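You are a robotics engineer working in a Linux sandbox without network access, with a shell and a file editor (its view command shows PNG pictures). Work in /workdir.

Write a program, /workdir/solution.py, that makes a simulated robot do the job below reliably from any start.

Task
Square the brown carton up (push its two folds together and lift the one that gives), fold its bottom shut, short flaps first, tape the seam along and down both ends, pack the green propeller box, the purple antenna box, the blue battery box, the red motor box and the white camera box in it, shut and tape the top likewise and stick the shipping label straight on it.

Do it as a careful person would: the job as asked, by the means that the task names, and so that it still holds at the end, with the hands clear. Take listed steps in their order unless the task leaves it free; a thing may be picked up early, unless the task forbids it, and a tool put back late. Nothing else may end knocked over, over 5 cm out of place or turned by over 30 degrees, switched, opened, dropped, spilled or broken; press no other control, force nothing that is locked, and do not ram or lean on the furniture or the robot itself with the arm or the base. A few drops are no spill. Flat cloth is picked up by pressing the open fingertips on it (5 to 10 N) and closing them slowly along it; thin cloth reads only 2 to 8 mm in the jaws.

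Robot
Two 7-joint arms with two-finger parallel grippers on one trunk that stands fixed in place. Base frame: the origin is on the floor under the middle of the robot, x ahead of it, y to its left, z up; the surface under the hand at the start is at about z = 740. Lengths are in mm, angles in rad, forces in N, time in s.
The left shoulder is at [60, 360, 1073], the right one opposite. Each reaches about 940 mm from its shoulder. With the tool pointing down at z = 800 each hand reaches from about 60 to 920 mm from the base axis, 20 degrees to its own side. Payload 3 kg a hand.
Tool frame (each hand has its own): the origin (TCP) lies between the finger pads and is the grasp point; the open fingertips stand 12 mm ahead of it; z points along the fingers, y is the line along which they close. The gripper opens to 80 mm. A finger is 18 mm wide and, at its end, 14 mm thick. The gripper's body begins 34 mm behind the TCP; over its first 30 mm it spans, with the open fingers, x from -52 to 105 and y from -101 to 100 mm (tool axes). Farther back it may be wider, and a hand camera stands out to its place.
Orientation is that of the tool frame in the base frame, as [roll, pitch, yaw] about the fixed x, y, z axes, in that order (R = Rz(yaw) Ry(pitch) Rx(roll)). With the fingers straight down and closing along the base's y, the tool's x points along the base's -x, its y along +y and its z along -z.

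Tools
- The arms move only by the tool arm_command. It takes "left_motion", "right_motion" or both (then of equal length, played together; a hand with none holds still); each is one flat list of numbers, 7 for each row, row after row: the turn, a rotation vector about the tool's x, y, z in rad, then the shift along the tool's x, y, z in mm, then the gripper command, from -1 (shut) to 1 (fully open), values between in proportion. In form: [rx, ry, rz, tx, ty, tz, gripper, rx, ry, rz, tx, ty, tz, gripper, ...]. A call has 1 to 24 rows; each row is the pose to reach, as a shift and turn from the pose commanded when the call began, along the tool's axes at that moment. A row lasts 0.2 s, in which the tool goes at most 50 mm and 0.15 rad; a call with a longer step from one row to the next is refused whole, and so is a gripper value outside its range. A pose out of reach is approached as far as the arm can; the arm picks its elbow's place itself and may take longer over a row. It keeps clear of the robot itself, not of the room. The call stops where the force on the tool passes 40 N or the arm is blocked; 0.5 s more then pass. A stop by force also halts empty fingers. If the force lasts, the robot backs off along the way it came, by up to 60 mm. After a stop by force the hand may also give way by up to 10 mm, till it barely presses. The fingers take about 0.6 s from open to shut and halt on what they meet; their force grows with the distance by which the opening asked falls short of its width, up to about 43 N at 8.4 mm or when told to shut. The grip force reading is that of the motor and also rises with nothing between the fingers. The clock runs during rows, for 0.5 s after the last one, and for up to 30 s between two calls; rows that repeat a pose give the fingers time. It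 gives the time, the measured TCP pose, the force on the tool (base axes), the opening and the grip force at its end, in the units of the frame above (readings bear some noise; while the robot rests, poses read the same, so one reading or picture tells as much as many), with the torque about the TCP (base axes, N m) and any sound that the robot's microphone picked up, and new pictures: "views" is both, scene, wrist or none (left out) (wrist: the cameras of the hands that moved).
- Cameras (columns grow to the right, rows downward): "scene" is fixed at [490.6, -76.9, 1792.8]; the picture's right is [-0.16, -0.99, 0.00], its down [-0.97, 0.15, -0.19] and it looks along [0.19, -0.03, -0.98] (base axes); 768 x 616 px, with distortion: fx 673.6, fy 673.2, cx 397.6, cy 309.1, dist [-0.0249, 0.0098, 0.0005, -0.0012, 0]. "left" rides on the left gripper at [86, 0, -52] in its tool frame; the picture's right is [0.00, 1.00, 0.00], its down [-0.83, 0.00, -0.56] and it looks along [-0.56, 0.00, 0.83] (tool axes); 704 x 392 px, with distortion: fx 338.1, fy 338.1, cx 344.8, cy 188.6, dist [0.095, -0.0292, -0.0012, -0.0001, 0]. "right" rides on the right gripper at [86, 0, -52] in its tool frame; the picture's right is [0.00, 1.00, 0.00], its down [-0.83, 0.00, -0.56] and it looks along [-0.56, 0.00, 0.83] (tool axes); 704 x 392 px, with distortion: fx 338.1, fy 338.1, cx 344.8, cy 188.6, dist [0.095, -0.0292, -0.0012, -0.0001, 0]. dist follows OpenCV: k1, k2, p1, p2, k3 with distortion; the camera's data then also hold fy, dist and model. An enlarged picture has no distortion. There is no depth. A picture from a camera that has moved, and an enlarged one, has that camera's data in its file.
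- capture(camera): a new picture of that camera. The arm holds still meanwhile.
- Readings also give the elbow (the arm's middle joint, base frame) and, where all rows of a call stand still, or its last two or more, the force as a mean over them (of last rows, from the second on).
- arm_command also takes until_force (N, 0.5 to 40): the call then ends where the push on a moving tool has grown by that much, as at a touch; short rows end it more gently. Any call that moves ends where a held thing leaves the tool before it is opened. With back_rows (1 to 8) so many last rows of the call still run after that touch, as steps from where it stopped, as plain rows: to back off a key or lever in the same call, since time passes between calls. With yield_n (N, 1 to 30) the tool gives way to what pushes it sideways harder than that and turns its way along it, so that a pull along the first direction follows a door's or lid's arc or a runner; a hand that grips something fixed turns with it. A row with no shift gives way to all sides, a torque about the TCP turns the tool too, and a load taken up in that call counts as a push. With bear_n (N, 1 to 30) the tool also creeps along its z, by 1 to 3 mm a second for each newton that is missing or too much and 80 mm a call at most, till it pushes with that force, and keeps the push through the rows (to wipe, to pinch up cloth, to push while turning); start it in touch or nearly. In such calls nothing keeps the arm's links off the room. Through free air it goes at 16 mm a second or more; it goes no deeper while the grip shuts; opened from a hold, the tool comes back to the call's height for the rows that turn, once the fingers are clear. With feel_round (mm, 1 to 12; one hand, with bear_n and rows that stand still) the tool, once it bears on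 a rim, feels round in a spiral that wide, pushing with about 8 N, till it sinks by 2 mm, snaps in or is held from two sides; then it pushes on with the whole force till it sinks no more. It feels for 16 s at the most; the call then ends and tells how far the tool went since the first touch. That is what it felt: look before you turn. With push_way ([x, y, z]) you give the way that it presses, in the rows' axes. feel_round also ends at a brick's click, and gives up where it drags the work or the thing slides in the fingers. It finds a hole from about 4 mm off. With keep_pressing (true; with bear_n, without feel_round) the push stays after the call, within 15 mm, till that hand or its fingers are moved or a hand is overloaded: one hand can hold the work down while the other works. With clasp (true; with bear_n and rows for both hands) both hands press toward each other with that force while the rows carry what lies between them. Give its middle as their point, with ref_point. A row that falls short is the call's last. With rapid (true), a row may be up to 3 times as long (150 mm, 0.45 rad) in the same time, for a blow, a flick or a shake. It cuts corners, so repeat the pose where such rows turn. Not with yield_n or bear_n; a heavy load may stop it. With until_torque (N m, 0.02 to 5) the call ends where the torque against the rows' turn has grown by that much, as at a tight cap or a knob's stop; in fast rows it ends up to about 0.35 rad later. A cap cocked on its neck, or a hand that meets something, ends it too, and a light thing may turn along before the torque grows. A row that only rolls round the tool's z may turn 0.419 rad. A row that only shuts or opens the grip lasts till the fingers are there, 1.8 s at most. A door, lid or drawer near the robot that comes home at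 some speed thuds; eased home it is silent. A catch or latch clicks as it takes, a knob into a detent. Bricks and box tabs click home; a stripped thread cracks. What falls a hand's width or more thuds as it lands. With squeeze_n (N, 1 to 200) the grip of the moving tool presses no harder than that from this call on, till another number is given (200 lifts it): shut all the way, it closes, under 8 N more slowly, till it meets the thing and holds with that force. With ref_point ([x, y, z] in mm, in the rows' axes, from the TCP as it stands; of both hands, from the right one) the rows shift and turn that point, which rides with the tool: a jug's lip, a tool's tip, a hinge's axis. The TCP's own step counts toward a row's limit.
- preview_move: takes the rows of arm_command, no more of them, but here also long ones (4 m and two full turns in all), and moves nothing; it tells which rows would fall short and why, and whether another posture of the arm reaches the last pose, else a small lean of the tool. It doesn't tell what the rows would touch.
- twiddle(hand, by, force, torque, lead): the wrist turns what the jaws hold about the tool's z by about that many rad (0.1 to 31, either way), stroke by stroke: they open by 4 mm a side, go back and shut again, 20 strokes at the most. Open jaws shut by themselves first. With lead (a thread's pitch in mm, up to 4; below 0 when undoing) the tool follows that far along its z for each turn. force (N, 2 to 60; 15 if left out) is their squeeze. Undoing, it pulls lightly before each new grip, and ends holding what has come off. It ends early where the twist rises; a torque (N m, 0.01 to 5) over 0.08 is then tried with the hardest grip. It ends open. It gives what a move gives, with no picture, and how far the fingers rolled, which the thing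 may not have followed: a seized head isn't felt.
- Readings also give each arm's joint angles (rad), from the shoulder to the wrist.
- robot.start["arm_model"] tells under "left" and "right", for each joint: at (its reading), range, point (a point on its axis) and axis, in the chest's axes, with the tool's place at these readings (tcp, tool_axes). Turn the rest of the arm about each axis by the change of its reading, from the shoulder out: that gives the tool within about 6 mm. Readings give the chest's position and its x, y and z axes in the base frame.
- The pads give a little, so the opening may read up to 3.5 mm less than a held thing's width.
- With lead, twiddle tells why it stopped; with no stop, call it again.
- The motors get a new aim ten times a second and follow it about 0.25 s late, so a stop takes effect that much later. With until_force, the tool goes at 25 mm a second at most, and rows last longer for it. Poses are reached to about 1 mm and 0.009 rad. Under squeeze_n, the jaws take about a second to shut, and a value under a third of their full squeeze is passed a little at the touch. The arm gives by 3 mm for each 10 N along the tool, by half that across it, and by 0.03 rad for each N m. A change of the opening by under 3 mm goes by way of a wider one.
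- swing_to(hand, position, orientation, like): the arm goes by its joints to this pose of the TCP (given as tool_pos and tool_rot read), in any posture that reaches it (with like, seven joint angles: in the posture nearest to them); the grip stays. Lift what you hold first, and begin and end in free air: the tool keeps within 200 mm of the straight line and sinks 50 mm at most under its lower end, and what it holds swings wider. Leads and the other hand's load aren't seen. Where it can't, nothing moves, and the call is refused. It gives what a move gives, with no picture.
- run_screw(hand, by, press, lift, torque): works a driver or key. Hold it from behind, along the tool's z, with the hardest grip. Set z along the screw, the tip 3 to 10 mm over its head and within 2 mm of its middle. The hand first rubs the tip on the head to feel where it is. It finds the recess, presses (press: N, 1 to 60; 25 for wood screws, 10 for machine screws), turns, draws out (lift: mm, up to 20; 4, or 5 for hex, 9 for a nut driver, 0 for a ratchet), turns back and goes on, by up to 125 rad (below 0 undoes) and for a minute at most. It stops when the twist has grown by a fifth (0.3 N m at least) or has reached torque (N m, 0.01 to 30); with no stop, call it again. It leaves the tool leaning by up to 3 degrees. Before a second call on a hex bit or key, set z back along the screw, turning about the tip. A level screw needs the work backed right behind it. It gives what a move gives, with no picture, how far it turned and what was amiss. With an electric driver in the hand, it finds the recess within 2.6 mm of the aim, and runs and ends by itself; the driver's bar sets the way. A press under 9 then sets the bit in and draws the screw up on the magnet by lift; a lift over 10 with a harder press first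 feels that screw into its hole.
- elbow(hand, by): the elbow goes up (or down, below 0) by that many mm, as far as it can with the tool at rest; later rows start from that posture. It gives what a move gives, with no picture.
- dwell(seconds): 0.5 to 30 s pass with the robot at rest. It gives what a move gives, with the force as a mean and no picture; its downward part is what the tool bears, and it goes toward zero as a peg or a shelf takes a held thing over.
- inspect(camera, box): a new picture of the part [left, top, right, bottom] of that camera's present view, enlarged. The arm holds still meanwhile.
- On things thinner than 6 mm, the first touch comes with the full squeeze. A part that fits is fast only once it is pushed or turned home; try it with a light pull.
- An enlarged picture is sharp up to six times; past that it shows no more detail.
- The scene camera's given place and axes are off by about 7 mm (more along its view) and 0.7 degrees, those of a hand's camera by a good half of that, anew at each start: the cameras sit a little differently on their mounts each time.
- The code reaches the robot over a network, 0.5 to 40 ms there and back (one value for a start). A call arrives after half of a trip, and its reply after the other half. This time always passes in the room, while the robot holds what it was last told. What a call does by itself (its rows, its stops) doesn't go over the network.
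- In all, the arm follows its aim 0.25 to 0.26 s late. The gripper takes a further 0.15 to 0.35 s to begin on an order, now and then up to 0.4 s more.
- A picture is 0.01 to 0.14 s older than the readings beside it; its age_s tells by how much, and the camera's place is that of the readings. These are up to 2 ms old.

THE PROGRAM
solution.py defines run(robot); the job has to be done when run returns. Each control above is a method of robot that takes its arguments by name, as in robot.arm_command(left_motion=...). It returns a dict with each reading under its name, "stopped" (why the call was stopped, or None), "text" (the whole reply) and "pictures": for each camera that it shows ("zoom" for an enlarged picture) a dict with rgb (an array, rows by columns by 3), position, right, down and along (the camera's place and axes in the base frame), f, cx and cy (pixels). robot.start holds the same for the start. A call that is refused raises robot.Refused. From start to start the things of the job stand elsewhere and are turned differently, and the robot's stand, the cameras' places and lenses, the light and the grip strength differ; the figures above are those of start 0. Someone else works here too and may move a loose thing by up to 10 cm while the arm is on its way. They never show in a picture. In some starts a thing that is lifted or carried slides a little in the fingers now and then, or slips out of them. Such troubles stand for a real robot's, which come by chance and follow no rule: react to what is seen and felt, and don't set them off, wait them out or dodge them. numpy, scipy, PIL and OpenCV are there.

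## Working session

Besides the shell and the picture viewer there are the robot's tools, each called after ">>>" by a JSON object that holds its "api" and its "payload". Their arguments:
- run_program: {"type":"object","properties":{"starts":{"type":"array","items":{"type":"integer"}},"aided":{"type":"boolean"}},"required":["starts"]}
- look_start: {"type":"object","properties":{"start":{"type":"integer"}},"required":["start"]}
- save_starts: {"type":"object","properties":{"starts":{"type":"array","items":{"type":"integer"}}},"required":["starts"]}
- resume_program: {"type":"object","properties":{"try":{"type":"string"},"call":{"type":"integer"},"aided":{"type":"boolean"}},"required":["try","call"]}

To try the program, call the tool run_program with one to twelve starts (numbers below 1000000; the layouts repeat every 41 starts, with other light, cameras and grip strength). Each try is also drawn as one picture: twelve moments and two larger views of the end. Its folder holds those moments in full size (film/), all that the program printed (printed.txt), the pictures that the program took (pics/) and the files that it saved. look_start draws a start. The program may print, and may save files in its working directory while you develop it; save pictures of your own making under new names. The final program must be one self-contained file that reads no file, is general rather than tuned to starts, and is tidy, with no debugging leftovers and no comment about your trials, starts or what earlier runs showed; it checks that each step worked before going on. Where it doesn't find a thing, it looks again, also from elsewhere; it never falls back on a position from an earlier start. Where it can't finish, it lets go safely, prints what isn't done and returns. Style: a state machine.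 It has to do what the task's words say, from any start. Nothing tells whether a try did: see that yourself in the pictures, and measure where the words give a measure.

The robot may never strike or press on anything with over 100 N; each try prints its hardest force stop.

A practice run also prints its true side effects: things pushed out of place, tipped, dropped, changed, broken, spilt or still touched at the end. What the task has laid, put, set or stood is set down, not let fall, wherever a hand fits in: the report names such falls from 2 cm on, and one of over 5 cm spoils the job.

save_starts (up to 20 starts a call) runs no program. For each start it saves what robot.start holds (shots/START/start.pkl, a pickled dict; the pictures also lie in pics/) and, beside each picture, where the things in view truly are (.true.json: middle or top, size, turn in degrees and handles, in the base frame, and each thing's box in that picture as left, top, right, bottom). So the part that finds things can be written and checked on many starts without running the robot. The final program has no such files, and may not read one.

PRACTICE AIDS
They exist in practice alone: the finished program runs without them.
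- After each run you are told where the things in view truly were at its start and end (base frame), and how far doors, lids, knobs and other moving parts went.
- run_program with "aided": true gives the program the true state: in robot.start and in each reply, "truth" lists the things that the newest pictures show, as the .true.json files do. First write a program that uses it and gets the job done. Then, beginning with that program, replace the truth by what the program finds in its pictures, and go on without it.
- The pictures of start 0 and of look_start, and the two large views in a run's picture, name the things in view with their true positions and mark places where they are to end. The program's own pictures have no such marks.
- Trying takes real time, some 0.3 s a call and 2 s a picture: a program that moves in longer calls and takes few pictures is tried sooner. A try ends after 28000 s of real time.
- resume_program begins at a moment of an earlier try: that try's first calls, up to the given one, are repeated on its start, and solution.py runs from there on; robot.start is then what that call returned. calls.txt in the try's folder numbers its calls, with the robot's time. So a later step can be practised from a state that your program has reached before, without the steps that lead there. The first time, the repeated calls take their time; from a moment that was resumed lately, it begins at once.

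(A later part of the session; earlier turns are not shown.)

>>> {"api": "run_program", "payload": {"starts": [36,28,33,39,7,15,3,35], "aided": true}}

```text
start 36: the program ran to its end; ended at 929 s after 494 calls; force stops 0; side effects: purple antenna box was let fall 2 cm into its place; picture: runs/071_start36/film.png
truly, at the start (base frame, mm): brown carton middle [578.0, -248.0, 742.0], turned -100.0 degrees; green propeller box middle [650.0, -68.0, 752.0], turned 1.0 degrees; brown carton inside top [534.0, -240.0, 818.0], turned -100.0 degrees; purple antenna box middle [509.0, 56.0, 753.0], turned -69.0 degrees; blue battery box middle [776.0, 61.0, 756.0], turned -94.0 degrees; red motor box middle [495.0, -44.0, 757.0], turned -112.0 degrees; white camera box middle [571.0, -34.0, 756.0], turned 56.0 degrees; shipping label middle [755.0, -51.0, 815.0], turned -84.0 degrees; brown carton back bottom flap middle [466.0, -381.0, 751.0], turned to 0.0 degrees (shut 90.0, open 0.0); brown carton front bottom flap middle [491.0, -233.0, 742.0], turned to 0.0 degrees (shut 90.0, open 0.0); brown carton back wall middle [553.0, -396.0, 751.0], turned to 178.0 degrees (shut 90.0, open 0.0); brown carton left bottom flap middle [500.0, -204.0, 748.0], turned to 0.0 degrees (shut 90.0, open 0.0); brown carton left wall middle [583.0, -218.0, 748.0], turned to 2.0 degrees (shut 90.0, open 0.0); brown carton back top flap middle [641.0, -411.0, 751.0], turned to 0.0 degrees (shut 90.0, open 0.0); folded orange t-shirt middle [635.0, 253.0, 792.0], turned -90.0 degrees; brown carton front top flap middle [666.0, -263.0, 742.0], turned to 0.0 degrees (shut 90.0, open 0.0)
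truly, at the end (base frame, mm): brown carton middle [479.0, -168.0, 792.0], turned 28.0 degrees; shipping label middle [502.0, -199.0, 845.0], turned -62.0 degrees; red tape gun middle [640.0, -655.0, 769.0], turned 9.0 degrees; folded orange t-shirt middle [635.0, 253.0, 792.0], turned -90.0 degrees; brown carton back top flap middle [539.0, -266.0, 843.0], turned to 89.8 degrees (shut 90.0, open 0.0); brown carton left top flap middle [457.0, -265.0, 839.0], turned to 89.7 degrees (shut 90.0, open 0.0); brown carton back wall middle [557.0, -300.0, 792.0], turned to 92.6 degrees (shut 90.0, open 0.0); folded orange t-shirt middle [635.0, 248.0, 771.0], turned -89.0 degrees; brown carton left wall middle [424.0, -285.0, 792.0], turned to 87.4 degrees (shut 90.0, open 0.0); folded orange t-shirt middle [635.0, 254.0, 750.0], turned -91.0 degrees
truly, parts that move: brown carton back bottom flap turns from 90 (shut) to 0 (open) degrees: 0 at the start, -0.4 to 90.4 on the way, 90 at the end; brown carton front bottom flap turns from 90 (shut) to 0 (open) degrees: 0 at the start, 0 to 90.4 on the way, 90 at the end; brown carton back wall turns from 90 (shut) to 0 (open) degrees: 178 at the start, 74.5 to 178 on the way, 92.6 at the end; brown carton left bottom flap turns from 90 (shut) to 0 (open) degrees: 0 at the start, 0 to 172 on the way, 89.7 at the end; brown carton left wall turns from 90 (shut) to 0 (open) degrees: 2 at the start, 2 to 105.5 on the way, 87.4 at the end; brown carton back top flap turns from 90 (shut) to 0 (open) degrees: 0 at the start, -87.6 to 90.3 on the way, 89.8 at the end; brown carton front top flap turns from 90 (shut) to 0 (open) degrees: 0 at the start, -87.2 to 90.1 on the way, 90.1 at the end; brown carton right wall turns from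 90 (shut) to 0 (open) degrees: 2 at the start, 2 to 105.5 on the way, 87.4 at the end
The job is done.
end t 929 calls 490

start 28: the program ran to its end; ended at 923 s after 501 calls; force stops 0; side effects: none; picture: runs/071_start28/film.png
truly, at the start (base frame, mm): brown carton middle [711.0, -168.0, 742.0], turned -89.0 degrees; green propeller box middle [508.0, 73.0, 752.0], turned -146.0 degrees; brown carton inside top [667.0, -169.0, 818.0], turned -89.0 degrees; purple antenna box middle [576.0, 198.0, 753.0], turned -83.0 degrees; blue battery box middle [698.0, 67.0, 756.0], turned 141.0 degrees; red motor box middle [604.0, 4.0, 757.0], turned 118.0 degrees; white camera box middle [790.0, 227.0, 756.0], turned 113.0 degrees; shipping label middle [801.0, 124.0, 815.0], turned -91.0 degrees; brown carton front bottom flap middle [622.0, -170.0, 742.0], turned to 0.0 degrees (shut 90.0, open 0.0); brown carton left bottom flap middle [626.0, -140.0, 748.0], turned to 0.0 degrees (shut 90.0, open 0.0); brown carton back bottom flap middle [626.0, -320.0, 751.0], turned to 0.0 degrees (shut 90.0, open 0.0); folded orange t-shirt middle [685.0, 403.0, 792.0], turned -90.0 degrees; folded orange t-shirt middle [685.0, 398.0, 771.0], turned -89.0 degrees; brown carton left wall middle [710.0, -138.0, 748.0], turned to 2.0 degrees (shut 90.0, open 0.0); brown carton back wall middle [714.0, -318.0, 751.0], turned to 178.0 degrees (shut 90.0, open 0.0); brown carton left top flap middle [795.0, -136.0, 748.0], turned to 0.0 degrees (shut 90.0, open 0.0)
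truly, at the end (base frame, mm): brown carton middle [491.0, -30.0, 792.0], turned 31.0 degrees; shipping label middle [521.0, -63.0, 845.0], turned -59.0 degrees; folded orange t-shirt middle [685.0, 403.0, 792.0], turned -90.0 degrees; folded orange t-shirt middle [685.0, 398.0, 771.0], turned -89.0 degrees; red tape gun middle [736.0, -507.0, 769.0], turned 7.0 degrees
truly, parts that move: brown carton front bottom flap turns from 90 (shut) to 0 (open) degrees: 0 at the start, 0 to 90.4 on the way, 90 at the end; brown carton left bottom flap turns from 90 (shut) to 0 (open) degrees: 0 at the start, 0 to 172 on the way, 89.7 at the end; brown carton back bottom flap turns from 90 (shut) to 0 (open) degrees: 0 at the start, 0 to 90.3 on the way, 90 at the end; brown carton left wall turns from 90 (shut) to 0 (open) degrees: 2 at the start, 2 to 104.2 on the way, 87.4 at the end; brown carton back wall turns from 90 (shut) to 0 (open) degrees: 178 at the start, 75.8 to 178 on the way, 92.6 at the end; brown carton left top flap turns from 90 (shut) to 0 (open) degrees: 0 at the start, 0 to 91.1 on the way, 89.8 at the end; brown carton right bottom flap turns from 90 (shut) to 0 (open) degrees: -0 at the start, -0 to 172 on the way, 89.7 at the end; brown carton right wall turns from 90 (shut) to 0 (open) degrees: 2 at the start, 2 to 104.2 on the way, 87.4 at the end
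clear: the fingers shut to 0 mm instead of 44 mm
The job is done.
end t 922 calls 501

start 33: the program ran to its end; ended at 628 s after 345 calls; force stops 0; side effects: none; picture: runs/071_start33/film.png
truly, at the start (base frame, mm): brown carton middle [602.0, -234.0, 742.0], turned -158.0 degrees; green propeller box middle [635.0, 177.0, 752.0], turned 89.0 degrees; brown carton inside top [586.0, -193.0, 818.0], turned -158.0 degrees; purple antenna box middle [480.0, 182.0, 753.0], turned 94.0 degrees; blue battery box middle [591.0, 31.0, 756.0], turned -100.0 degrees; red motor box middle [473.0, 22.0, 757.0], turned -66.0 degrees; white camera box middle [453.0, 107.0, 756.0], turned 144.0 degrees; shipping label middle [773.0, 105.0, 815.0], turned -105.0 degrees; brown carton front top flap middle [635.0, -317.0, 742.0], turned to 0.0 degrees (shut 90.0, open 0.0); brown carton left top flap middle [662.0, -302.0, 748.0], turned to 0.0 degrees (shut 90.0, open 0.0); brown carton back top flap middle [496.0, -372.0, 751.0], turned to 0.0 degrees (shut 90.0, open 0.0); brown carton left wall middle [630.0, -223.0, 748.0], turned to 2.0 degrees (shut 90.0, open 0.0); brown carton back wall middle [463.0, -290.0, 751.0], turned to 178.0 degrees (shut 90.0, open 0.0); brown carton left bottom flap middle [599.0, -144.0, 748.0], turned to 0.0 degrees (shut 90.0, open 0.0); brown carton front bottom flap middle [569.0, -152.0, 742.0], turned to 0.0 degrees (shut 90.0, open 0.0); folded orange t-shirt middle [635.0, 353.0, 792.0], turned -90.0 degrees
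truly, at the end (base frame, mm): brown carton middle [503.0, -127.0, 866.0], turned -156.0 degrees; green propeller box middle [637.0, 119.0, 752.0], turned 92.0 degrees; brown carton inside top [534.0, -197.0, 911.0], turned -156.0 degrees; purple antenna box middle [407.0, 201.0, 753.0], turned 90.0 degrees; blue battery box middle [605.0, 25.0, 756.0], turned -90.0 degrees; red motor box middle [380.0, 52.0, 757.0], turned -45.0 degrees; white camera box middle [453.0, 107.0, 756.0], turned 144.0 degrees; shipping label middle [773.0, 105.0, 815.0], turned -105.0 degrees; brown carton right bottom flap middle [469.0, -228.0, 911.0], turned to 93.4 degrees (shut 90.0, open 0.0); brown carton back bottom flap middle [544.0, -235.0, 917.0], turned to 90.2 degrees (shut 90.0, open 0.0); brown carton front bottom flap middle [518.0, -162.0, 917.0], turned to 90.4 degrees (shut 90.0, open 0.0); brown carton right wall middle [433.0, -242.0, 866.0], turned to 87.4 degrees (shut 90.0, open 0.0); brown carton left bottom flap middle [593.0, -169.0, 912.0], turned to 92.5 degrees (shut 90.0, open 0.0); brown carton back wall middle [559.0, -270.0, 866.0], turned to 92.6 degrees (shut 90.0, open 0.0); brown carton left wall middle [629.0, -156.0, 866.0], turned to 87.4 degrees (shut 90.0, open 0.0); brown carton right top flap middle [433.0, -242.0, 782.0], turned to 0.0 degrees (shut 90.0, open 0.0)
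truly, parts that move: brown carton front top flap turns from 90 (shut) to 0 (open) degrees: 0 at the start, 0 to 4 on the way, 2.4 at the end; brown carton left top flap turns from 90 (shut) to 0 (open) degrees: 0 at the start, 0 to 0 on the way, 0 at the end; brown carton back top flap turns from 90 (shut) to 0 (open) degrees: 0 at the start, -2.1 to 1.5 on the way, 0 at the end; brown carton left wall turns from 90 (shut) to 0 (open) degrees: 2 at the start, 2 to 104.6 on the way, 87.4 at the end; brown carton back wall turns from 90 (shut) to 0 (open) degrees: 178 at the start, 75.4 to 178 on the way, 92.6 at the end; brown carton left bottom flap turns from 90 (shut) to 0 (open) degrees: 0 at the start, 0 to 172 on the way, 92.5 at the end; brown carton front bottom flap turns from 90 (shut) to 0 (open) degrees: 0 at the start, 0 to 90.4 on the way, 90.4 at the end; brown carton back bottom flap turns from 90 (shut) to 0 (open) degrees: 0 at the start, -0.3 to 90.4 on the way, 90.2 at the end
clear: stopped in row 3 (left hand): the held thing left the tool; the commanded pose is now the measured one
tape: stopped in row 3 (right hand): the held thing left the tool; the commanded pose is now the measured one
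take_gun: the gun thing is not to be seen
while letting go: the left hand fell 88 mm short
fold_longs: the left hand fell 88 mm short
while letting go: the left hand fell 54 mm short
dev stop: fold_longs the left hand fell 54 mm short call 345
end t 628 calls 345

start 39: the program ran to its end; ended at 182 s after 96 calls; force stops 0; side effects: none; picture: runs/071_start39/film.png
truly, at the start (base frame, mm): brown carton middle [563.0, -178.0, 742.0], turned -87.0 degrees; green propeller box middle [547.0, 46.0, 752.0], turned 76.0 degrees; brown carton inside top [519.0, -180.0, 818.0], turned -87.0 degrees; purple antenna box middle [724.0, 121.0, 753.0], turned 120.0 degrees; blue battery box middle [714.0, 3.0, 756.0], turned -103.0 degrees; red motor box middle [795.0, -121.0, 757.0], turned -123.0 degrees; white camera box middle [569.0, 125.0, 756.0], turned 158.0 degrees; shipping label middle [798.0, 10.0, 815.0], turned -89.0 degrees; brown carton back wall middle [572.0, -328.0, 751.0], turned to 178.0 degrees (shut 90.0, open 0.0); brown carton back top flap middle [660.0, -322.0, 751.0], turned to 0.0 degrees (shut 90.0, open 0.0); folded orange t-shirt middle [685.0, 303.0, 792.0], turned -90.0 degrees; brown carton back bottom flap middle [483.0, -333.0, 751.0], turned to 0.0 degrees (shut 90.0, open 0.0); brown carton left wall middle [561.0, -148.0, 748.0], turned to 2.0 degrees (shut 90.0, open 0.0); brown carton front top flap middle [652.0, -173.0, 742.0], turned to 0.0 degrees (shut 90.0, open 0.0); brown carton left top flap middle [646.0, -143.0, 748.0], turned to 0.0 degrees (shut 90.0, open 0.0); folded orange t-shirt middle [685.0, 298.0, 771.0], turned -89.0 degrees
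truly, at the end (base frame, mm): brown carton middle [563.0, -178.0, 742.0], turned -87.0 degrees; green propeller box middle [438.0, 170.0, 752.0], turned 90.0 degrees; brown carton inside top [519.0, -180.0, 818.0], turned -87.0 degrees; purple antenna box middle [801.0, 171.0, 753.0], turned 121.0 degrees; blue battery box middle [465.0, 268.0, 756.0], turned -90.0 degrees; red motor box middle [637.0, 47.0, 757.0], turned -135.0 degrees; white camera box middle [569.0, 125.0, 756.0], turned 158.0 degrees; shipping label middle [798.0, 10.0, 815.0], turned -89.0 degrees; red tape gun middle [629.0, -544.0, 769.0], turned -5.0 degrees; folded orange t-shirt middle [685.0, 303.0, 792.0], turned -90.0 degrees; brown carton right bottom flap middle [489.0, -362.0, 744.0], turned to -0.0 degrees (shut 90.0, open 0.0); folded orange t-shirt middle [685.0, 298.0, 771.0], turned -89.0 degrees; brown carton right wall middle [573.0, -358.0, 744.0], turned to 2.0 degrees (shut 90.0, open 0.0); brown carton back bottom flap middle [483.0, -333.0, 751.0], turned to 0.0 degrees (shut 90.0, open 0.0); folded orange t-shirt middle [685.0, 304.0, 750.0], turned -91.0 degrees; brown carton back wall middle [572.0, -328.0, 751.0], turned to 178.0 degrees (shut 90.0, open 0.0)
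truly, parts that move: brown carton back wall turns from 90 (shut) to 0 (open) degrees: 178 at the start, 178 to 178 on the way, 178 at the end; brown carton back top flap turns from 90 (shut) to 0 (open) degrees: 0 at the start, 0 to 0 on the way, 0 at the end; brown carton back bottom flap turns from 90 (shut) to 0 (open) degrees: 0 at the start, 0 to 0 on the way, 0 at the end; brown carton left wall turns from 90 (shut) to 0 (open) degrees: 2 at the start, 2 to 2 on the way, 2 at the end; brown carton front top flap turns from 90 (shut) to 0 (open) degrees: 0 at the start, 0 to 0 on the way, 0 at the end; brown carton left top flap turns from 90 (shut) to 0 (open) degrees: 0 at the start, 0 to 0 on the way, 0 at the end; brown carton right wall turns from 90 (shut) to 0 (open) degrees: 2 at the start, 2 to 2 on the way, 2 at the end; brown carton right bottom flap turns from 90 (shut) to 0 (open) degrees: -0 at the start, -0 to -0 on the way, -0 at the end
clear: the fingers found nothing to press on
clear: found no way to move the box that is purple
clear: found no way to move the box that is purple
clear: found no way to move the box that is purple
dev stop: clear found no way to move the box that is purple call 96
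end t 182 calls 96

start 7: the program ran to its end; ended at 1030 s after 542 calls; force stops 1, the hardest at 40 N; side effects: order label is still touched; green propeller box was let fall 2 cm into its place; purple antenna box was let fall 2 cm into its place; picture: runs/071_start7/film.png
truly, at the start (base frame, mm): brown carton middle [640.0, -178.0, 742.0], turned -64.0 degrees; green propeller box middle [668.0, 95.0, 752.0], turned -103.0 degrees; brown carton inside top [600.0, -198.0, 818.0], turned -64.0 degrees; purple antenna box middle [592.0, 2.0, 753.0], turned -171.0 degrees; blue battery box middle [745.0, 3.0, 756.0], turned 24.0 degrees; red motor box middle [721.0, 168.0, 757.0], turned -92.0 degrees; white camera box middle [544.0, 145.0, 756.0], turned -69.0 degrees; shipping label middle [879.0, 62.0, 815.0], turned -87.0 degrees; brown carton back bottom flap middle [626.0, -352.0, 751.0], turned to 0.0 degrees (shut 90.0, open 0.0); folded orange t-shirt middle [735.0, 353.0, 792.0], turned -90.0 degrees; brown carton back wall middle [706.0, -313.0, 751.0], turned to 178.0 degrees (shut 90.0, open 0.0); brown carton front bottom flap middle [560.0, -217.0, 742.0], turned to 0.0 degrees (shut 90.0, open 0.0); folded orange t-shirt middle [735.0, 348.0, 771.0], turned -89.0 degrees; brown carton left bottom flap middle [551.0, -188.0, 748.0], turned to 0.0 degrees (shut 90.0, open 0.0); folded orange t-shirt middle [735.0, 354.0, 750.0], turned -91.0 degrees; brown carton left wall middle [627.0, -151.0, 748.0], turned to 2.0 degrees (shut 90.0, open 0.0)
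truly, at the end (base frame, mm): brown carton middle [486.0, -106.0, 792.0], turned 31.0 degrees; shipping label middle [480.0, 468.0, 1101.0], turned -60.0 degrees; folded orange t-shirt middle [735.0, 353.0, 792.0], turned -90.0 degrees; folded orange t-shirt middle [735.0, 348.0, 771.0], turned -89.0 degrees
truly, parts that move: brown carton back bottom flap turns from 90 (shut) to 0 (open) degrees: 0 at the start, -0.2 to 90.4 on the way, 90 at the end; brown carton back wall turns from 90 (shut) to 0 (open) degrees: 178 at the start, 74.7 to 178 on the way, 92.6 at the end; brown carton front bottom flap turns from 90 (shut) to 0 (open) degrees: 0 at the start, 0 to 90.4 on the way, 90 at the end; brown carton left bottom flap turns from 90 (shut) to 0 (open) degrees: 0 at the start, 0 to 172 on the way, 89.7 at the end; brown carton left wall turns from 90 (shut) to 0 (open) degrees: 2 at the start, 2 to 105.3 on the way, 87.4 at the end; brown carton right bottom flap turns from 90 (shut) to 0 (open) degrees: -0 at the start, -0 to 172 on the way, 89.7 at the end; brown carton right wall turns from 90 (shut) to 0 (open) degrees: 2 at the start, 2 to 105.3 on the way, 87.4 at the end; brown carton left top flap turns from 90 (shut) to 0 (open) degrees: 0 at the start, 0 to 90.5 on the way, 89.7 at the end
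clear: stopped in row 1 (left hand): the held thing left the tool; the commanded pose is now the measured one
peel: stopped in row 1 (left hand): the force on the tool passed its limit at 40 N (the readings are from after the stop); the commanded pose is now the measured one
peel: stopped in row 9 (left hand): the held thing left the tool; the commanded pose is now the measured one
Not done: stick the label
end t 1030 calls 542

start 15: the program ran to its end; ended at 1036 s after 556 calls; force stops 0; side effects: order gun on the floor; order back top is still touched; order front top is still touched; green propeller box was let fall 2 cm into its place; picture: runs/071_start15/film.png
truly, at the start (base frame, mm): brown carton middle [661.0, -203.0, 742.0], turned -95.0 degrees; green propeller box middle [698.0, 25.0, 752.0], turned -84.0 degrees; brown carton inside top [616.0, -199.0, 818.0], turned -95.0 degrees; purple antenna box middle [628.0, 113.0, 753.0], turned 33.0 degrees; blue battery box middle [593.0, 12.0, 756.0], turned 12.0 degrees; red motor box middle [501.0, -22.0, 757.0], turned -168.0 degrees; white camera box middle [483.0, 103.0, 756.0], turned -155.0 degrees; shipping label middle [796.0, -1.0, 815.0], turned -89.0 degrees; folded orange t-shirt middle [685.0, 303.0, 792.0], turned -90.0 degrees; folded orange t-shirt middle [685.0, 298.0, 771.0], turned -89.0 degrees; folded orange t-shirt middle [685.0, 304.0, 750.0], turned -91.0 degrees; label feeder middle [829.0, -1.0, 777.0], turned -89.0 degrees; brown carton back bottom flap middle [558.0, -344.0, 751.0], turned to 0.0 degrees (shut 90.0, open 0.0); brown carton front bottom flap middle [572.0, -195.0, 742.0], turned to 0.0 degrees (shut 90.0, open 0.0); brown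 carton left bottom flap middle [579.0, -165.0, 748.0], turned to 0.0 degrees (shut 90.0, open 0.0); brown carton back wall middle [646.0, -353.0, 751.0], turned to 178.0 degrees (shut 90.0, open 0.0)
truly, at the end (base frame, mm): brown carton middle [508.0, -113.0, 792.0], turned 29.0 degrees; shipping label middle [796.0, -1.0, 815.0], turned -89.0 degrees; brown carton left top flap middle [487.0, -211.0, 839.0], turned to 89.7 degrees (shut 90.0, open 0.0); brown carton left wall middle [454.0, -231.0, 792.0], turned to 87.4 degrees (shut 90.0, open 0.0); brown carton front top flap middle [526.0, -147.0, 843.0], turned to 90.0 degrees (shut 90.0, open 0.0); brown carton back top flap middle [569.0, -211.0, 844.0], turned to 89.3 degrees (shut 90.0, open 0.0); brown carton back wall middle [587.0, -245.0, 792.0], turned to 92.6 degrees (shut 90.0, open 0.0); brown carton right top flap middle [608.0, -147.0, 839.0], turned to 89.7 degrees (shut 90.0, open 0.0); brown carton right wall middle [641.0, -128.0, 792.0], turned to 87.4 degrees (shut 90.0, open 0.0); label feeder middle [829.0, -1.0, 777.0], turned -89.0 degrees
truly, parts that move: brown carton back bottom flap turns from 90 (shut) to 0 (open) degrees: 0 at the start, -0.6 to 90.4 on the way, 90 at the end; brown carton front bottom flap turns from 90 (shut) to 0 (open) degrees: 0 at the start, 0 to 90.4 on the way, 90 at the end; brown carton left bottom flap turns from 90 (shut) to 0 (open) degrees: 0 at the start, 0 to 172 on the way, 89.7 at the end; brown carton back wall turns from 90 (shut) to 0 (open) degrees: 178 at the start, 76.4 to 178 on the way, 92.6 at the end; brown carton right bottom flap turns from 90 (shut) to 0 (open) degrees: -0 at the start, -0 to 172 on the way, 89.7 at the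 end; brown carton right wall turns from 90 (shut) to 0 (open) degrees: 2 at the start, 2 to 103.6 on the way, 87.4 at the end; brown carton back top flap turns from 90 (shut) to 0 (open) degrees: 0 at the start, -86.9 to 90.3 on the way, 89.3 at the end; brown carton left wall turns from 90 (shut) to 0 (open) degrees: 2 at the start, 2 to 103.6 on the way, 87.4 at the end
clear: stopped in row 4 (left hand): the held thing left the tool; the commanded pose is now the measured one
tape: stopped in row 1 (right hand): the held thing left the tool; the commanded pose is now the measured one
take_gun: the gun thing is not to be seen
while letting go: the left hand fell 94 mm short
take_gun: the gun thing is not to be seen
while letting go: the left hand fell 93 mm short
dev stop: take_gun the gun thing is not to be seen call 556
end t 1036 calls 556

start 3: the program ran to its end; ended at 1073 s after 561 calls; force stops 0; side effects: green propeller box was let fall 2 cm into its place; purple antenna box was let fall 2 cm into its place; picture: runs/071_start3/film.png
truly, at the start (base frame, mm): brown carton middle [554.0, -208.0, 742.0], turned -163.0 degrees; green propeller box middle [689.0, -13.0, 752.0], turned -123.0 degrees; brown carton inside top [541.0, -166.0, 818.0], turned -163.0 degrees; purple antenna box middle [620.0, 94.0, 753.0], turned -82.0 degrees; blue battery box middle [452.0, -12.0, 756.0], turned 142.0 degrees; red motor box middle [441.0, 89.0, 757.0], turned 71.0 degrees; white camera box middle [520.0, 91.0, 756.0], turned 57.0 degrees; shipping label middle [804.0, 6.0, 815.0], turned -77.0 degrees; folded orange t-shirt middle [635.0, 303.0, 792.0], turned -90.0 degrees; folded orange t-shirt middle [635.0, 298.0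, 771.0], turned -89.0 degrees; folded orange t-shirt middle [635.0, 303.0, 750.0], turned -91.0 degrees; brown carton back wall middle [411.0, -252.0, 751.0], turned to 178.0 degrees (shut 90.0, open 0.0); brown carton back bottom flap middle [385.0, -167.0, 751.0], turned to 0.0 degrees (shut 90.0, open 0.0); brown carton back top flap middle [437.0, -337.0, 751.0], turned to 0.0 degrees (shut 90.0, open 0.0); brown carton left wall middle [583.0, -200.0, 748.0], turned to 2.0 degrees (shut 90.0, open 0.0); brown carton front bottom flap middle [528.0, -123.0, 742.0], turned to 0.0 degrees (shut 90.0, open 0.0)
truly, at the end (base frame, mm): brown carton middle [487.0, -139.0, 792.0], turned 29.0 degrees; shipping label middle [512.0, -171.0, 845.0], turned -61.0 degrees; red tape gun middle [582.0, -495.0, 769.0], turned -1.0 degrees; folded orange t-shirt middle [635.0, 303.0, 792.0], turned -90.0 degrees; folded orange t-shirt middle [635.0, 298.0, 771.0], turned -89.0 degrees; folded orange t-shirt middle [635.0, 303.0, 750.0], turned -91.0 degrees; brown carton left top flap middle [467.0, -237.0, 839.0], turned to 89.7 degrees (shut 90.0, open 0.0); brown carton back top flap middle [550.0, -237.0, 843.0], turned to 89.8 degrees (shut 90.0, open 0.0); brown carton back wall middle [569.0, -270.0, 792.0], turned to 92.6 degrees (shut 90.0, open 0.0)
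truly, parts that move: brown carton back wall turns from 90 (shut) to 0 (open) degrees: 178 at the start, 78.8 to 178 on the way, 92.6 at the end; brown carton back bottom flap turns from 90 (shut) to 0 (open) degrees: 0 at the start, -0.2 to 90.4 on the way, 90 at the end; brown carton back top flap turns from 90 (shut) to 0 (open) degrees: 0 at the start, -87.5 to 90.1 on the way, 89.8 at the end; brown carton left wall turns from 90 (shut) to 0 (open) degrees: 2 at the start, 2 to 101.2 on the way, 87.4 at the end; brown carton front bottom flap turns from 90 (shut) to 0 (open) degrees: 0 at the start, 0 to 90.4 on the way, 90 at the end; brown carton left top flap turns from 90 (shut) to 0 (open) degrees: 0 at the start, 0 to 89.8 on the way, 89.7 at the end; brown carton front top flap turns from 90 (shut) to 0 (open) degrees: 0 at the start, -88 to 90.1 on the way, 90 at the end; brown carton right top flap turns from 90 (shut) to 0 (open) degrees: -0 at the start, -0 to 89.9 on the way, 89.7 at the end
The job is done.
end t 1073 calls 561

start 35: the program ran to its end; ended at 391 s after 220 calls; force stops 0; side effects: none; picture: runs/071_start35/film.png
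truly, at the start (base frame, mm): brown carton middle [636.0, -118.0, 742.0], turned 172.0 degrees; green propeller box middle [670.0, 161.0, 752.0], turned -130.0 degrees; brown carton inside top [643.0, -74.0, 818.0], turned 172.0 degrees; purple antenna box middle [518.0, 269.0, 753.0], turned 62.0 degrees; blue battery box middle [559.0, 82.0, 756.0], turned 40.0 degrees; red motor box middle [633.0, 261.0, 757.0], turned -13.0 degrees; white camera box middle [442.0, 144.0, 756.0], turned 78.0 degrees; shipping label middle [796.0, 166.0, 815.0], turned -61.0 degrees; folded orange t-shirt middle [635.0, 453.0, 792.0], turned -90.0 degrees; folded orange t-shirt middle [635.0, 448.0, 771.0], turned -89.0 degrees; brown carton back wall middle [488.0, -97.0, 751.0], turned to 178.0 degrees (shut 90.0, open 0.0); folded orange t-shirt middle [635.0, 454.0, 750.0], turned -91.0 degrees; brown carton back top flap middle [475.0, -184.0, 751.0], turned to 0.0 degrees (shut 90.0, open 0.0); brown carton back bottom flap middle [501.0, -9.0, 751.0], turned to 0.0 degrees (shut 90.0, open 0.0); brown carton left wall middle [666.0, -123.0, 748.0], turned to 2.0 degrees (shut 90.0, open 0.0); brown carton front top flap middle [623.0, -206.0, 742.0], turned to 0.0 degrees (shut 90.0, open 0.0)
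truly, at the end (base frame, mm): brown carton middle [471.0, -99.0, 866.0], turned -154.0 degrees; green propeller box middle [655.0, 154.0, 752.0], turned -90.0 degrees; purple antenna box middle [518.0, 269.0, 753.0], turned 62.0 degrees; blue battery box middle [355.0, 130.0, 756.0], turned 0.0 degrees; red motor box middle [633.0, 261.0, 757.0], turned -13.0 degrees; white camera box middle [442.0, 144.0, 756.0], turned 78.0 degrees; shipping label middle [796.0, 166.0, 815.0], turned -61.0 degrees; brown carton right bottom flap middle [440.0, -201.0, 911.0], turned to 93.8 degrees (shut 90.0, open 0.0); brown carton back bottom flap middle [518.0, -213.0, 940.0], turned to 53.3 degrees (shut 90.0, open 0.0); brown carton front bottom flap middle [484.0, -127.0, 940.0], turned to 53.3 degrees (shut 90.0, open 0.0); brown carton right wall middle [405.0, -216.0, 866.0], turned to 87.4 degrees (shut 90.0, open 0.0); brown carton left bottom flap middle [562.0, -138.0, 911.0], turned to 92.7 degrees (shut 90.0, open 0.0); brown carton back wall middle [531.0, -240.0, 866.0], turned to 92.6 degrees (shut 90.0, open 0.0); brown carton left wall middle [598.0, -123.0, 866.0], turned to 87.4 degrees (shut 90.0, open 0.0); brown carton right top flap middle [405.0, -216.0, 782.0], turned to 0.0 degrees (shut 90.0, open 0.0); brown carton back top flap middle [531.0, -240.0, 778.0], turned to 0.7 degrees (shut 90.0, open 0.0)
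truly, parts that move: brown carton back wall turns from 90 (shut) to 0 (open) degrees: 178 at the start, 74.7 to 178 on the way, 92.6 at the end; brown carton back top flap turns from 90 (shut) to 0 (open) degrees: 0 at the start, -0.3 to 3.8 on the way, 0.7 at the end; brown carton back bottom flap turns from 90 (shut) to 0 (open) degrees: 0 at the start, -0.3 to 90.4 on the way, 53.3 at the end; brown carton left wall turns from 90 (shut) to 0 (open) degrees: 2 at the start, 2 to 105.3 on the way, 87.4 at the end; brown carton front top flap turns from 90 (shut) to 0 (open) degrees: 0 at the start, -3.1 to 1.7 on the way, 0.5 at the end; brown carton left top flap turns from 90 (shut) to 0 (open) degrees: 0 at the start, 0 to 0 on the way, 0 at the end; brown carton right bottom flap turns from 90 (shut) to 0 (open) degrees: -0 at the start, -0 to 172 on the way, 93.8 at the end; brown carton right top flap turns from 90 (shut) to 0 (open) degrees: -0 at the start, -0 to -0 on the way, 0 at the end
take_gun: stopped in row 20 (right hand): the arm was blocked (forearm on the other arm); the commanded pose is now the measured one
take_gun: stopped in row 13 (right hand): the held thing left the tool; the commanded pose is now the measured one
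take_gun: the gun thing is not to be seen
while letting go: the left hand fell 76 mm short
fold_longs: the left hand fell 76 mm short
while letting go: the left hand fell 37 mm short
dev stop: fold_longs the left hand fell 37 mm short call 220
end t 391 calls 220
```

```bash
cd /workdir; cat > dev/tr.sh <<'E'
#!/bin/bash
# tr.sh run [before] [after] [max troubles]: the calls before each trouble
grep -v '^     \|^  File\|^Traceback\|^    ' runs/$1/log.txt | grep -B${2:-5} -A${3:-0} -m${4:-3} '^TROUBLE' | sed -E 's/, /,/g; s/ t([0-9]+) +/ t\1 /; s/>travel:[0-9]+>travel:[0-9]+/>tr/; s/; the commanded.*//; s/hand OOR: row[^(]*//g; s/>look:[0-9]+>capture:[0-9]+//; s/hardest press of base,trunk or arm so far/HP/' | { [ -n "$Q" ] && cat || sed -E 's/ q\[[^]]*\]//g'; } | cut -c1-${W:-230}
E
chmod +x dev/tr.sh; for s in 33 15; do echo == $s; dev/tr.sh 071_start$s 6 0 2; done; echo == 35; Q=1 dev/tr.sh 071_start35 5 0 2
```

```text
== 33
37 t70 capture clear:1784>rearrange:1665>reach_for:1622>find:1611 left
38 t71 clear:1784>rearrange:1670>pick_up:1634 | L [590.7,30.5,806.9] F[-0.1,0.0,0.4] o61.7
39 t72 clear:1784>rearrange:1670>pick_up:1635 | L [590.7,31.4,795.7] F[0.2,-0.8,-0.2] o61.7
40 t73 clear:1784>rearrange:1670>pick_up:1636 | L [588.9,31.8,770.5] F[0.1,0.0,-0.2] o61.7
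41 t75 clear:1784>rearrange:1670>pick_up:1638>grip:1215 | L [589.0,31.8,770.5] F[0.0,-0.7,0.2] o37.7
42 t77 clear:1784>rearrange:1671 | L [588.3,31.5,831.3] F[0.4,0.6,-0.2] o0.0 STOP stopped in row 3 (left hand): the held thing left the tool
TROUBLE clear Trouble('stopped in row 3 (left hand): the held thing left the tool
--
286 t535 tape:1987>roll:1950 | (l F[1.0,-0.0,16.0]) | R [282.6,-311.2,974.9] F[-4.2,-1.8,-4.0] o22.2 TEXT heard: rip
287 t536 tape:1987>roll:1950 | (l F[1.0,0.0,14.0]) | R [283.0,-311.1,974.5] F[-5.8,-2.1,-2.3] o22.2
288 t541 tape:1988 | (l F[1.0,0.0,15.0]) | R [365.7,-274.7,1044.7] F[-2.3,-1.7,-1.6] o22.4 TEXT heard: snap
289 t543 tape:1989 | (l F[1.0,0.0,15.0]) | R [339.2,-286.9,1044.0] F[-0.6,0.2,-4.5] o22.0
290 t545 tape:1990 | (l F[0.0,1.0,16.0]) | R [595.1,-415.3,1163.9] F[0.7,0.2,0.1] o0.0 TEXT heard: thud
291 t546 tape:1991 | L [513.0,-139.2,954.0] F[-0.5,0.9,1.7] o49.5 | (r F[-0.0,1.0,4.0]) STOP stopped in row 3 (right hand): the held thing left the tool
TROUBLE tape Trouble('stopped in row 3 (right hand): the held thing left the tool
== 15
53 t99 clear:1784>rearrange:1670>pick_up:1634 | L [592.3,11.5,805.9] F[-0.6,-1.2,0.4] o61.9
54 t100 clear:1784>rearrange:1670>pick_up:1635 | L [594.1,13.2,796.1] F[-0.2,0.4,0.1] o61.9
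55 t102 clear:1784>rearrange:1670>pick_up:1636 | L [594.1,13.2,771.6] F[-0.1,-0.5,0.7] o61.9
56 t104 clear:1784>rearrange:1670>pick_up:1638>grip:1215 | L [594.4,13.3,771.3] F[0.0,-0.1,-0.9] o37.6
57 t105 clear:1784>rearrange:1671 | L [593.8,13.0,831.3] F[0.0,0.2,0.3] o38.3
58 t106 clear:1784>rearrange:1673>set_down:1645>tr>rise:1226 | L [595.3,13.9,926.6] F[0.0,1.4,0.6] o0.0 STOP stopped in row 4 (left hand): the held thing left the tool
TROUBLE clear Trouble('stopped in row 4 (left hand): the held thing left the tool
--
429 t813 take_gun:1932>pick_up:1635 | (l F[-3.0,1.0,14.0]) | R [632.6,-579.4,792.8] F[0.3,-0.8,0.2] o60.2
430 t814 take_gun:1932>pick_up:1636 | (l F[-2.0,2.0,14.0]) | R [640.3,-577.9,769.6] F[-0.7,-1.5,3.5] o60.2
431 t816 take_gun:1932>pick_up:1638>grip:1215 | (l F[-2.0,2.0,14.0]) | R [640.5,-577.9,769.4] F[1.8,-0.7,2.8] o21.8
432 t820 take_gun:1933 | (l F[-1.0,2.0,14.0]) | R [500.9,-579.2,1109.3] F[0.0,0.5,0.4] o0.3 TEXT heard: thud
STATE tape call 432 t 820
433 t821 tape:1963 | (l F[0.0,1.0,7.0]) | R [501.7,-578.2,1109.1] F[0.8,0.2,-1.4] o0.3 TEXT heard: thud STOP stopped in row 1 (right hand): the held thing left the tool
TROUBLE tape Trouble('stopped in row 1 (right hand): the held thing left the tool
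== 35
131 t242 fold_longs:1918 | (l F[-1.0,1.0,10.0]) | R [653.0,-299.6,1053.2] F[0.2,1.1,-0.1] o6.2 q[-0.05,0.56,-0.18,1.48,0.93,1.91,0.81]
132 t244 fold_longs:1920 | L [426.9,-205.9,932.0] F[-0.4,0.4,14.0] o79.0 q[0.52,0.61,0.61,1.68,-0.57,1.0,1.8]
STATE take_gun call 132 t 244
133 t245 take_gun:1929>reach_for:1621>tr>rise:1226 | (l F[0.0,0.0,14.0]) | R [652.5,-297.2,1108.1] F[-0.3,0.6,0.6] o6.2 q[-0.06,0.51,-0.17,1.44,0.94,1.97,0.89]
134 t251 take_gun:1929>reach_for:1621>tr | (l F[-3.0,3.0,6.0]) | R [542.4,-438.5,901.3] F[0.1,-0.6,1.0] o59.9 q[-0.51,0.07,0.38,2.64,0.23,0.11,-0.36] TEXT the right forearm leant on something,up to 14 N STOP stopped in row 20 (rig
TROUBLE take_gun Trouble('stopped in row 20 (right hand): the arm was blocked (forearm on the other arm)
--
163 t305 take_gun:1932>pick_up:1634 | (l F[1.0,0.0,12.0]) | R [529.2,-435.6,801.1] F[-0.2,0.0,-0.2] o60.3 q[-0.38,0.38,0.19,2.63,0.0,-0.19,-0.21] TEXT the right forearm leant on something,up to 12 N
164 t306 take_gun:1932>pick_up:1635 | (l F[-0.0,-0.0,12.0]) | R [531.0,-439.2,792.3] F[-0.7,-0.1,-0.3] o60.3 q[-0.37,0.41,0.18,2.62,0.01,-0.2,-0.22]
165 t307 take_gun:1932>pick_up:1636 | (l F[2.0,2.0,13.0]) | R [538.9,-439.5,770.9] F[-1.0,0.5,0.0] o60.3 q[-0.34,0.49,0.15,2.57,0.02,-0.24,-0.22]
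166 t309 take_gun:1932>pick_up:1638>grip:1215 | (l F[0.0,1.0,12.0]) | R [539.1,-439.5,770.9] F[0.2,0.3,1.4] o21.7 q[-0.34,0.49,0.15,2.57,0.02,-0.24,-0.22]
167 t312 take_gun:1933 | (l F[1.0,-0.0,9.0]) | R [531.3,-471.3,1062.9] F[-0.1,-0.3,-0.2] o0.2 q[-0.65,-0.34,0.4,2.53,0.35,0.63,-0.48] TEXT heard: thud STOP stopped in row 13 (right hand): the held thing left the tool
TROUBLE take_gun Trouble('stopped in row 13 (right hand): the held thing left the tool
```

```bash
cd /workdir; a=$(grep -m1 'STATE peel' runs/071_start7/log.txt | awk '{print $4}'); awk -v a=$a '$1 ~ /^[0-9]+$/ {n=$1} n>=a' runs/071_start7/log.txt | grep -v '^     \|let_go' | sed -E 's/, /,/g; s/ t[0-9]+ / /; s/ q\[[^]]*\]//g; s/hand OOR: row[^(]*//g; s/>travel:[0-9]+>travel:[0-9]+/>tr/; s/>look:[0-9]+>capture:[0-9]+//' | cut -c1-190 | head -48; grep 'feeder' runs/071_start7/log.txt | cut -c1-150
```

```text
425 capture check_tape:2002>pictures_from:1547 right
   FIT upr [546.3,-159.9,30.4] [90,90,90,90] sk-2 ev 0.56 cpu 1 true y30 mid[547.5,-160.0] bbf=90 btf=89.9 bw=92.6 fbf=90 ftf=90 lbf=89.7 ltf=89.7 lw=87.4 rbf=89.7 rtf=89.7 rw=87.4
   tape_cover 0.90
   tape_cover 1.00
   tape_cover 1.00
   tape_cover 1.00
STATE peel call 425 t 824
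426  peel:2077>rest:1631>tr>rise:1226 | R [453.5,-320.0,1040.0] F[0.5,-0.1,-0.2] o79.7
427  peel:2077>rest:1631>tr | R [499.0,-580.1,1110.0] F[0.5,-0.3,0.0] o79.7
428  peel:2079>reach_for:1621>tr>rise:1226 | L [641.6,-1.6,1038.3] F[-0.5,0.1,0.3] o79.8
429  peel:2079>reach_for:1621>tr | L [792.1,57.0,901.5] F[-0.9,-0.8,0.2] o34.0
430 elbow peel:2079>reach_for:1621>tr | L [791.8,57.0,901.6] F[0.2,0.5,-0.5] o34.0 TEXT left 
431 capture peel:2079>reach_for:1622>find:1611 left
432  peel:2083 | L [799.9,59.6,847.3] F[-0.3,0.5,-0.7] o34.0
433  peel:2084 | L [810.7,58.9,838.5] F[0.1,-0.3,0.2] o34.0
434  peel:2085 | L [835.2,60.2,822.2] F[0.2,-0.4,0.5] o34.0
435  peel:2086 | L [834.7,59.7,826.9] F[0.4,-1.1,-0.2] o34.0
436  peel:2087 | L [833.7,59.0,833.7] F[-2.4,2.7,13.5] o0.7 STOP stopped in row 1 (left hand): the force on the tool passed its limit at 40 N (the readings are from after the 
TROUBLE peel Trouble('stopped in row 1 (left hand): the force on the tool passed its limit at 40 N (the readings are from after the stop); the commanded pose is now the measured one')
STATE peel call 442 t 851
443  peel:2079>reach_for:1621>tr | L [794.8,61.3,896.5] F[-0.2,-0.5,-0.3] o33.9
444 capture peel:2079>reach_for:1622>find:1611 left
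   REC feeder True [883.3,61.5,4.0] err [25.3,1.5,1.0] cpu 0.2 true ([858.0,60.0,813.0],3.0,5)
445  peel:2083 | L [801.8,55.1,849.0] F[-0.3,-0.1,0.3] o33.9
446  peel:2084 | L [814.1,56.9,838.7] F[-0.7,-0.7,0.7] o33.9
447  peel:2085 | L [837.4,59.3,821.4] F[0.2,-0.3,0.9] o33.9
448  peel:2086 | L [838.1,59.1,826.2] F[0.7,-0.1,0.2] o33.9
449  peel:2087 | L [836.6,58.6,831.7] F[-2.8,1.1,1.3] o2.4
450  peel:2088 | L [840.1,58.5,866.3] F[-0.2,0.6,-0.3] o0.0 STOP stopped in row 9 (left hand): the held thing left the tool; the commanded pose is now the measured one
TROUBLE peel Trouble('stopped in row 9 (left hand): the held thing left the tool; the commanded pose is now the measured one')
STATE peel call 456 t 874
457  peel:2079>reach_for:1621>tr | L [798.5,55.3,899.7] F[0.6,0.3,0.2] o33.7
458 capture peel:2079>reach_for:1622>find:1611 left
STATE peel call 458 t 879
459  peel:2079>reach_for:1621>tr>rise:1226 | L [798.9,55.9,1040.3] F[-0.6,-1.0,-0.1] o33.7
460  peel:2079>reach_for:1621>tr | L [778.8,37.9,899.8] F[0.2,0.1,-0.2] o33.7
461 capture peel:2079>reach_for:1622>find:1611 left
462  peel:2083 | L [783.6,37.2,848.7] F[-0.7,-1.0,0.1] o33.7
463  peel:2084 | L [795.6,40.7,838.6] F[-0.2,0.6,-0.6] o33.7
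464  peel:2085 | L [819.5,46.9,820.8] F[-0.3,1.1,0.0] o33.7
465  peel:2086 | L [818.7,46.2,825.1] F[0.1,0.2,0.0] o33.7
466  peel:2087 | L [818.5,46.0,830.3] F[-0.6,0.3,-0.1] o4.9
467  peel:2088 | L [800.1,41.5,939.9] F[-0.3,-0.2,0.8] o4.9
468 capture peel:2091 left
STATE stick call 468 t 894
469  stick:2098>tr>rise:1226 | L [798.7,41.0,1040.7] F[-1.0,-1.2,0.5] o4.9
470  stick:2098>tr | L [521.1,-131.3,1002.8] F[-0.1,0.1,-0.2] o5.0 | R [547.2,-414.3,1022.9] F[0.5,-1.1,-0.6] o79.7
471 capture stick:2099 left
     rec feeder True [877.8, 62.6, 3.4] err [-1.2, 0.6, 0.4] cpu 1.1 true ([879.0, 62.0, 815.0], 3.0, 0)
     rec feeder True [881.0, 62.6, 2.9] err [2.0, 0.6, -0.1] cpu 0.2 true ([879.0, 62.0, 815.0], 3.0, 0)
   REC feeder True [883.3, 61.5, 4.0] err [25.3, 1.5, 1.0] cpu 0.2 true ([858.0, 60.0, 813.0], 3.0, 5)
     rec feeder True [863.4, 55.9, 12.5] err [0.4, -0.1, -0.5] cpu 0.2 true ([863.0, 56.0, 814.0], 13.0, 0)
     rec feeder True [862.6, 55.9, 12.7] err [-0.4, -0.1, -0.3] cpu 0.2 true ([863.0, 56.0, 814.0], 13.0, 0)
```

```bash
cd /workdir; dev/tr.sh 071_start39 12 12 1; grep 'MOVE\|REC' runs/071_start39/log.txt | cut -c1-170; echo; dev/tr.sh 071_start28 9 0 1; grep 'rec red\|REC red' runs/071_start28/log.txt
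```

```text
63 t110 clear:1784>rearrange:1673>set_down:1649>grip:1215 | R [636.3,45.9,773.1] F[0.4,-0.7,-0.2] o67.9
64 t111 clear:1784>rearrange:1673>set_down:1650 | R [623.4,32.5,807.2] F[-0.6,0.5,0.1] o67.9
65 t112 clear:1784>rearrange:1677 | R [606.0,13.2,850.7] F[-0.2,-0.1,0.7] o79.5
66 t112 capture clear:1784>rearrange:1678>find:1611 right
STATE clear call 66 t 112
   MOVE purple left False [733.6,128.5,780.4] [692.0,106.9,30.7] cpu 2.9
67 t117 clear:1784>rearrange:1664>rest:1631>tr>rise:1226 | R [603.1,13.5,1039.6] F[1.3,1.0,0.0] o79.5
68 t121 clear:1784>rearrange:1664>rest:1631>tr | R [501.3,-581.1,1114.2] F[0.4,-0.5,0.0] o79.5
69 t124 clear:1784>rearrange:1665>reach_for:1621>tr | L [733.6,103.1,848.3] F[0.1,0.3,-0.7] o9.1
70 t124 capture clear:1784>rearrange:1665>reach_for:1622>find:1611 left
71 t126 clear:1784>rearrange:1675>press_and_slide:1654 | L [733.5,128.8,791.0] F[0.2,1.0,-0.8] o7.0
72 t129 clear:1784>rearrange:1675>press_and_slide:1655>touch:1206 | L [734.8,130.4,768.3] F[-0.2,0.3,0.9] o12.2
TROUBLE clear Trouble('the fingers found nothing to press on')
73 t130 let_go:1727>withdraw:1713 | R [502.8,-579.6,1148.2] F[0.5,-0.4,-0.1] o79.5
74 t132 let_go:1727>withdraw:1713 | L [733.7,122.1,801.2] F[0.2,-0.2,-0.2] o6.3
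75 t133 let_go:1727>unload:1720>grip:1215 | R [502.4,-579.7,1148.4] F[-0.8,-0.1,-0.2] o79.5
76 t135 let_go:1727>unload:1720>grip:1215 | L [733.6,122.2,801.1] F[0.0,0.0,0.0] o11.6
77 t137 let_go:1727>travel:1253>rise:1226 | L [734.7,120.6,1111.5] F[0.5,0.3,0.6] o11.6
78 t140 let_go:1727>travel:1258 | L [500.2,480.2,1106.2] F[0.2,0.2,-0.2] o79.8 | R [498.7,-581.8,1108.4] F[-0.5,-0.1,0.1] o79.5
STATE clear call 78 t 140
   MOVE purple left False [733.8,128.1,780.4] [692.2,106.5,30.1] cpu 3.6
79 t147 clear:1784>rearrange:1665>reach_for:1621>tr | L [730.4,107.9,845.8] F[0.3,0.3,0.1] o9.7
80 t147 capture clear:1784>rearrange:1665>reach_for:1622>find:1611 left
STATE clear call 80 t 147
TROUBLE clear Trouble('found no way to move the box that is purple')
   MOVE green left True [547.0, 45.8, 763.0] [437.0, 170.0, 180.0] cpu 2.2
   MOVE blue left True [713.5, 3.5, 771.0] [462.0, 270.0, -360.0] cpu 3.5
   MOVE red right True [794.3, -122.0, 773.0] [637.0, 45.0, 45.0] cpu 0.8
   MOVE purple left False [733.6, 128.5, 780.4] [692.0, 106.9, 30.7] cpu 2.9
   MOVE purple left False [733.8, 128.1, 780.4] [692.2, 106.5, 30.1] cpu 3.6

   MOVE red left True [605.0,5.0,773.0] [458.0,280.0,45.0] cpu 2.4
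33 t64 clear:1784>rearrange:1665>reach_for:1621>tr>rise:1226 | L [407.3,158.3,1039.6] F[0.4,-0.3,-1.4] o79.9
34 t67 clear:1784>rearrange:1665>reach_for:1621>tr | L [607.8,0.7,846.0] F[0.2,-0.7,1.0] o67.6
35 t67 capture clear:1784>rearrange:1665>reach_for:1622>find:1611 left
   REC red True [604.1,3.5,28.1] err [1.1,-5.5,0.1] cpu 0.1 true ([603.0,9.0,757.0],208.0,0)
36 t68 clear:1784>rearrange:1670>pick_up:1634 | L [603.2,4.6,806.5] F[0.6,-0.2,-0.9] o67.6
37 t69 clear:1784>rearrange:1670>pick_up:1635 | L [603.1,3.4,798.1] F[-0.9,0.5,-0.3] o67.6
38 t70 clear:1784>rearrange:1670>pick_up:1636 | L [603.0,3.9,772.0] F[-0.2,0.0,0.2] o67.6
39 t72 clear:1784>rearrange:1670>pick_up:1638>grip:1215 | L [602.8,3.8,771.8] F[0.2,0.1,-0.2] o0.0
TROUBLE clear Trouble('the fingers shut to 0 mm instead of 44 mm')
     rec red True [605.0, 5.0, 28.0] err [1.0, 1.0, 0.0] cpu 0.6 true ([604.0, 4.0, 757.0], 208.0, 0)
   REC red True [604.1, 3.5, 28.1] err [1.1, -5.5, 0.1] cpu 0.1 true ([603.0, 9.0, 757.0], 208.0, 0)
   REC red False [604.1, 3.5, 28.1] err [999.0] cpu 0.2 true ([597.0, 103.0, 757.0], 200.0, 0)
     rec red True [596.8, 104.1, 20.2] err [-0.2, 1.1, 0.2] cpu 0.3 true ([597.0, 103.0, 757.0], 200.0, 0)
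     rec red True [597.2, 102.1, 20.1] err [0.2, -0.9, 0.1] cpu 0.2 true ([597.0, 103.0, 757.0], 200.0, 0)
     rec red True [457.8, 280.4, 45.0] err [-0.1, 1.4, 0.0] cpu 0.2 true ([458.0, 279.0, 757.0], 225.0, 0)
     rec red True [458.1, 280.6, 45.5] err [0.1, 1.6, 0.5] cpu 0.2 true ([458.0, 279.0, 757.0], 225.0, 0)
```

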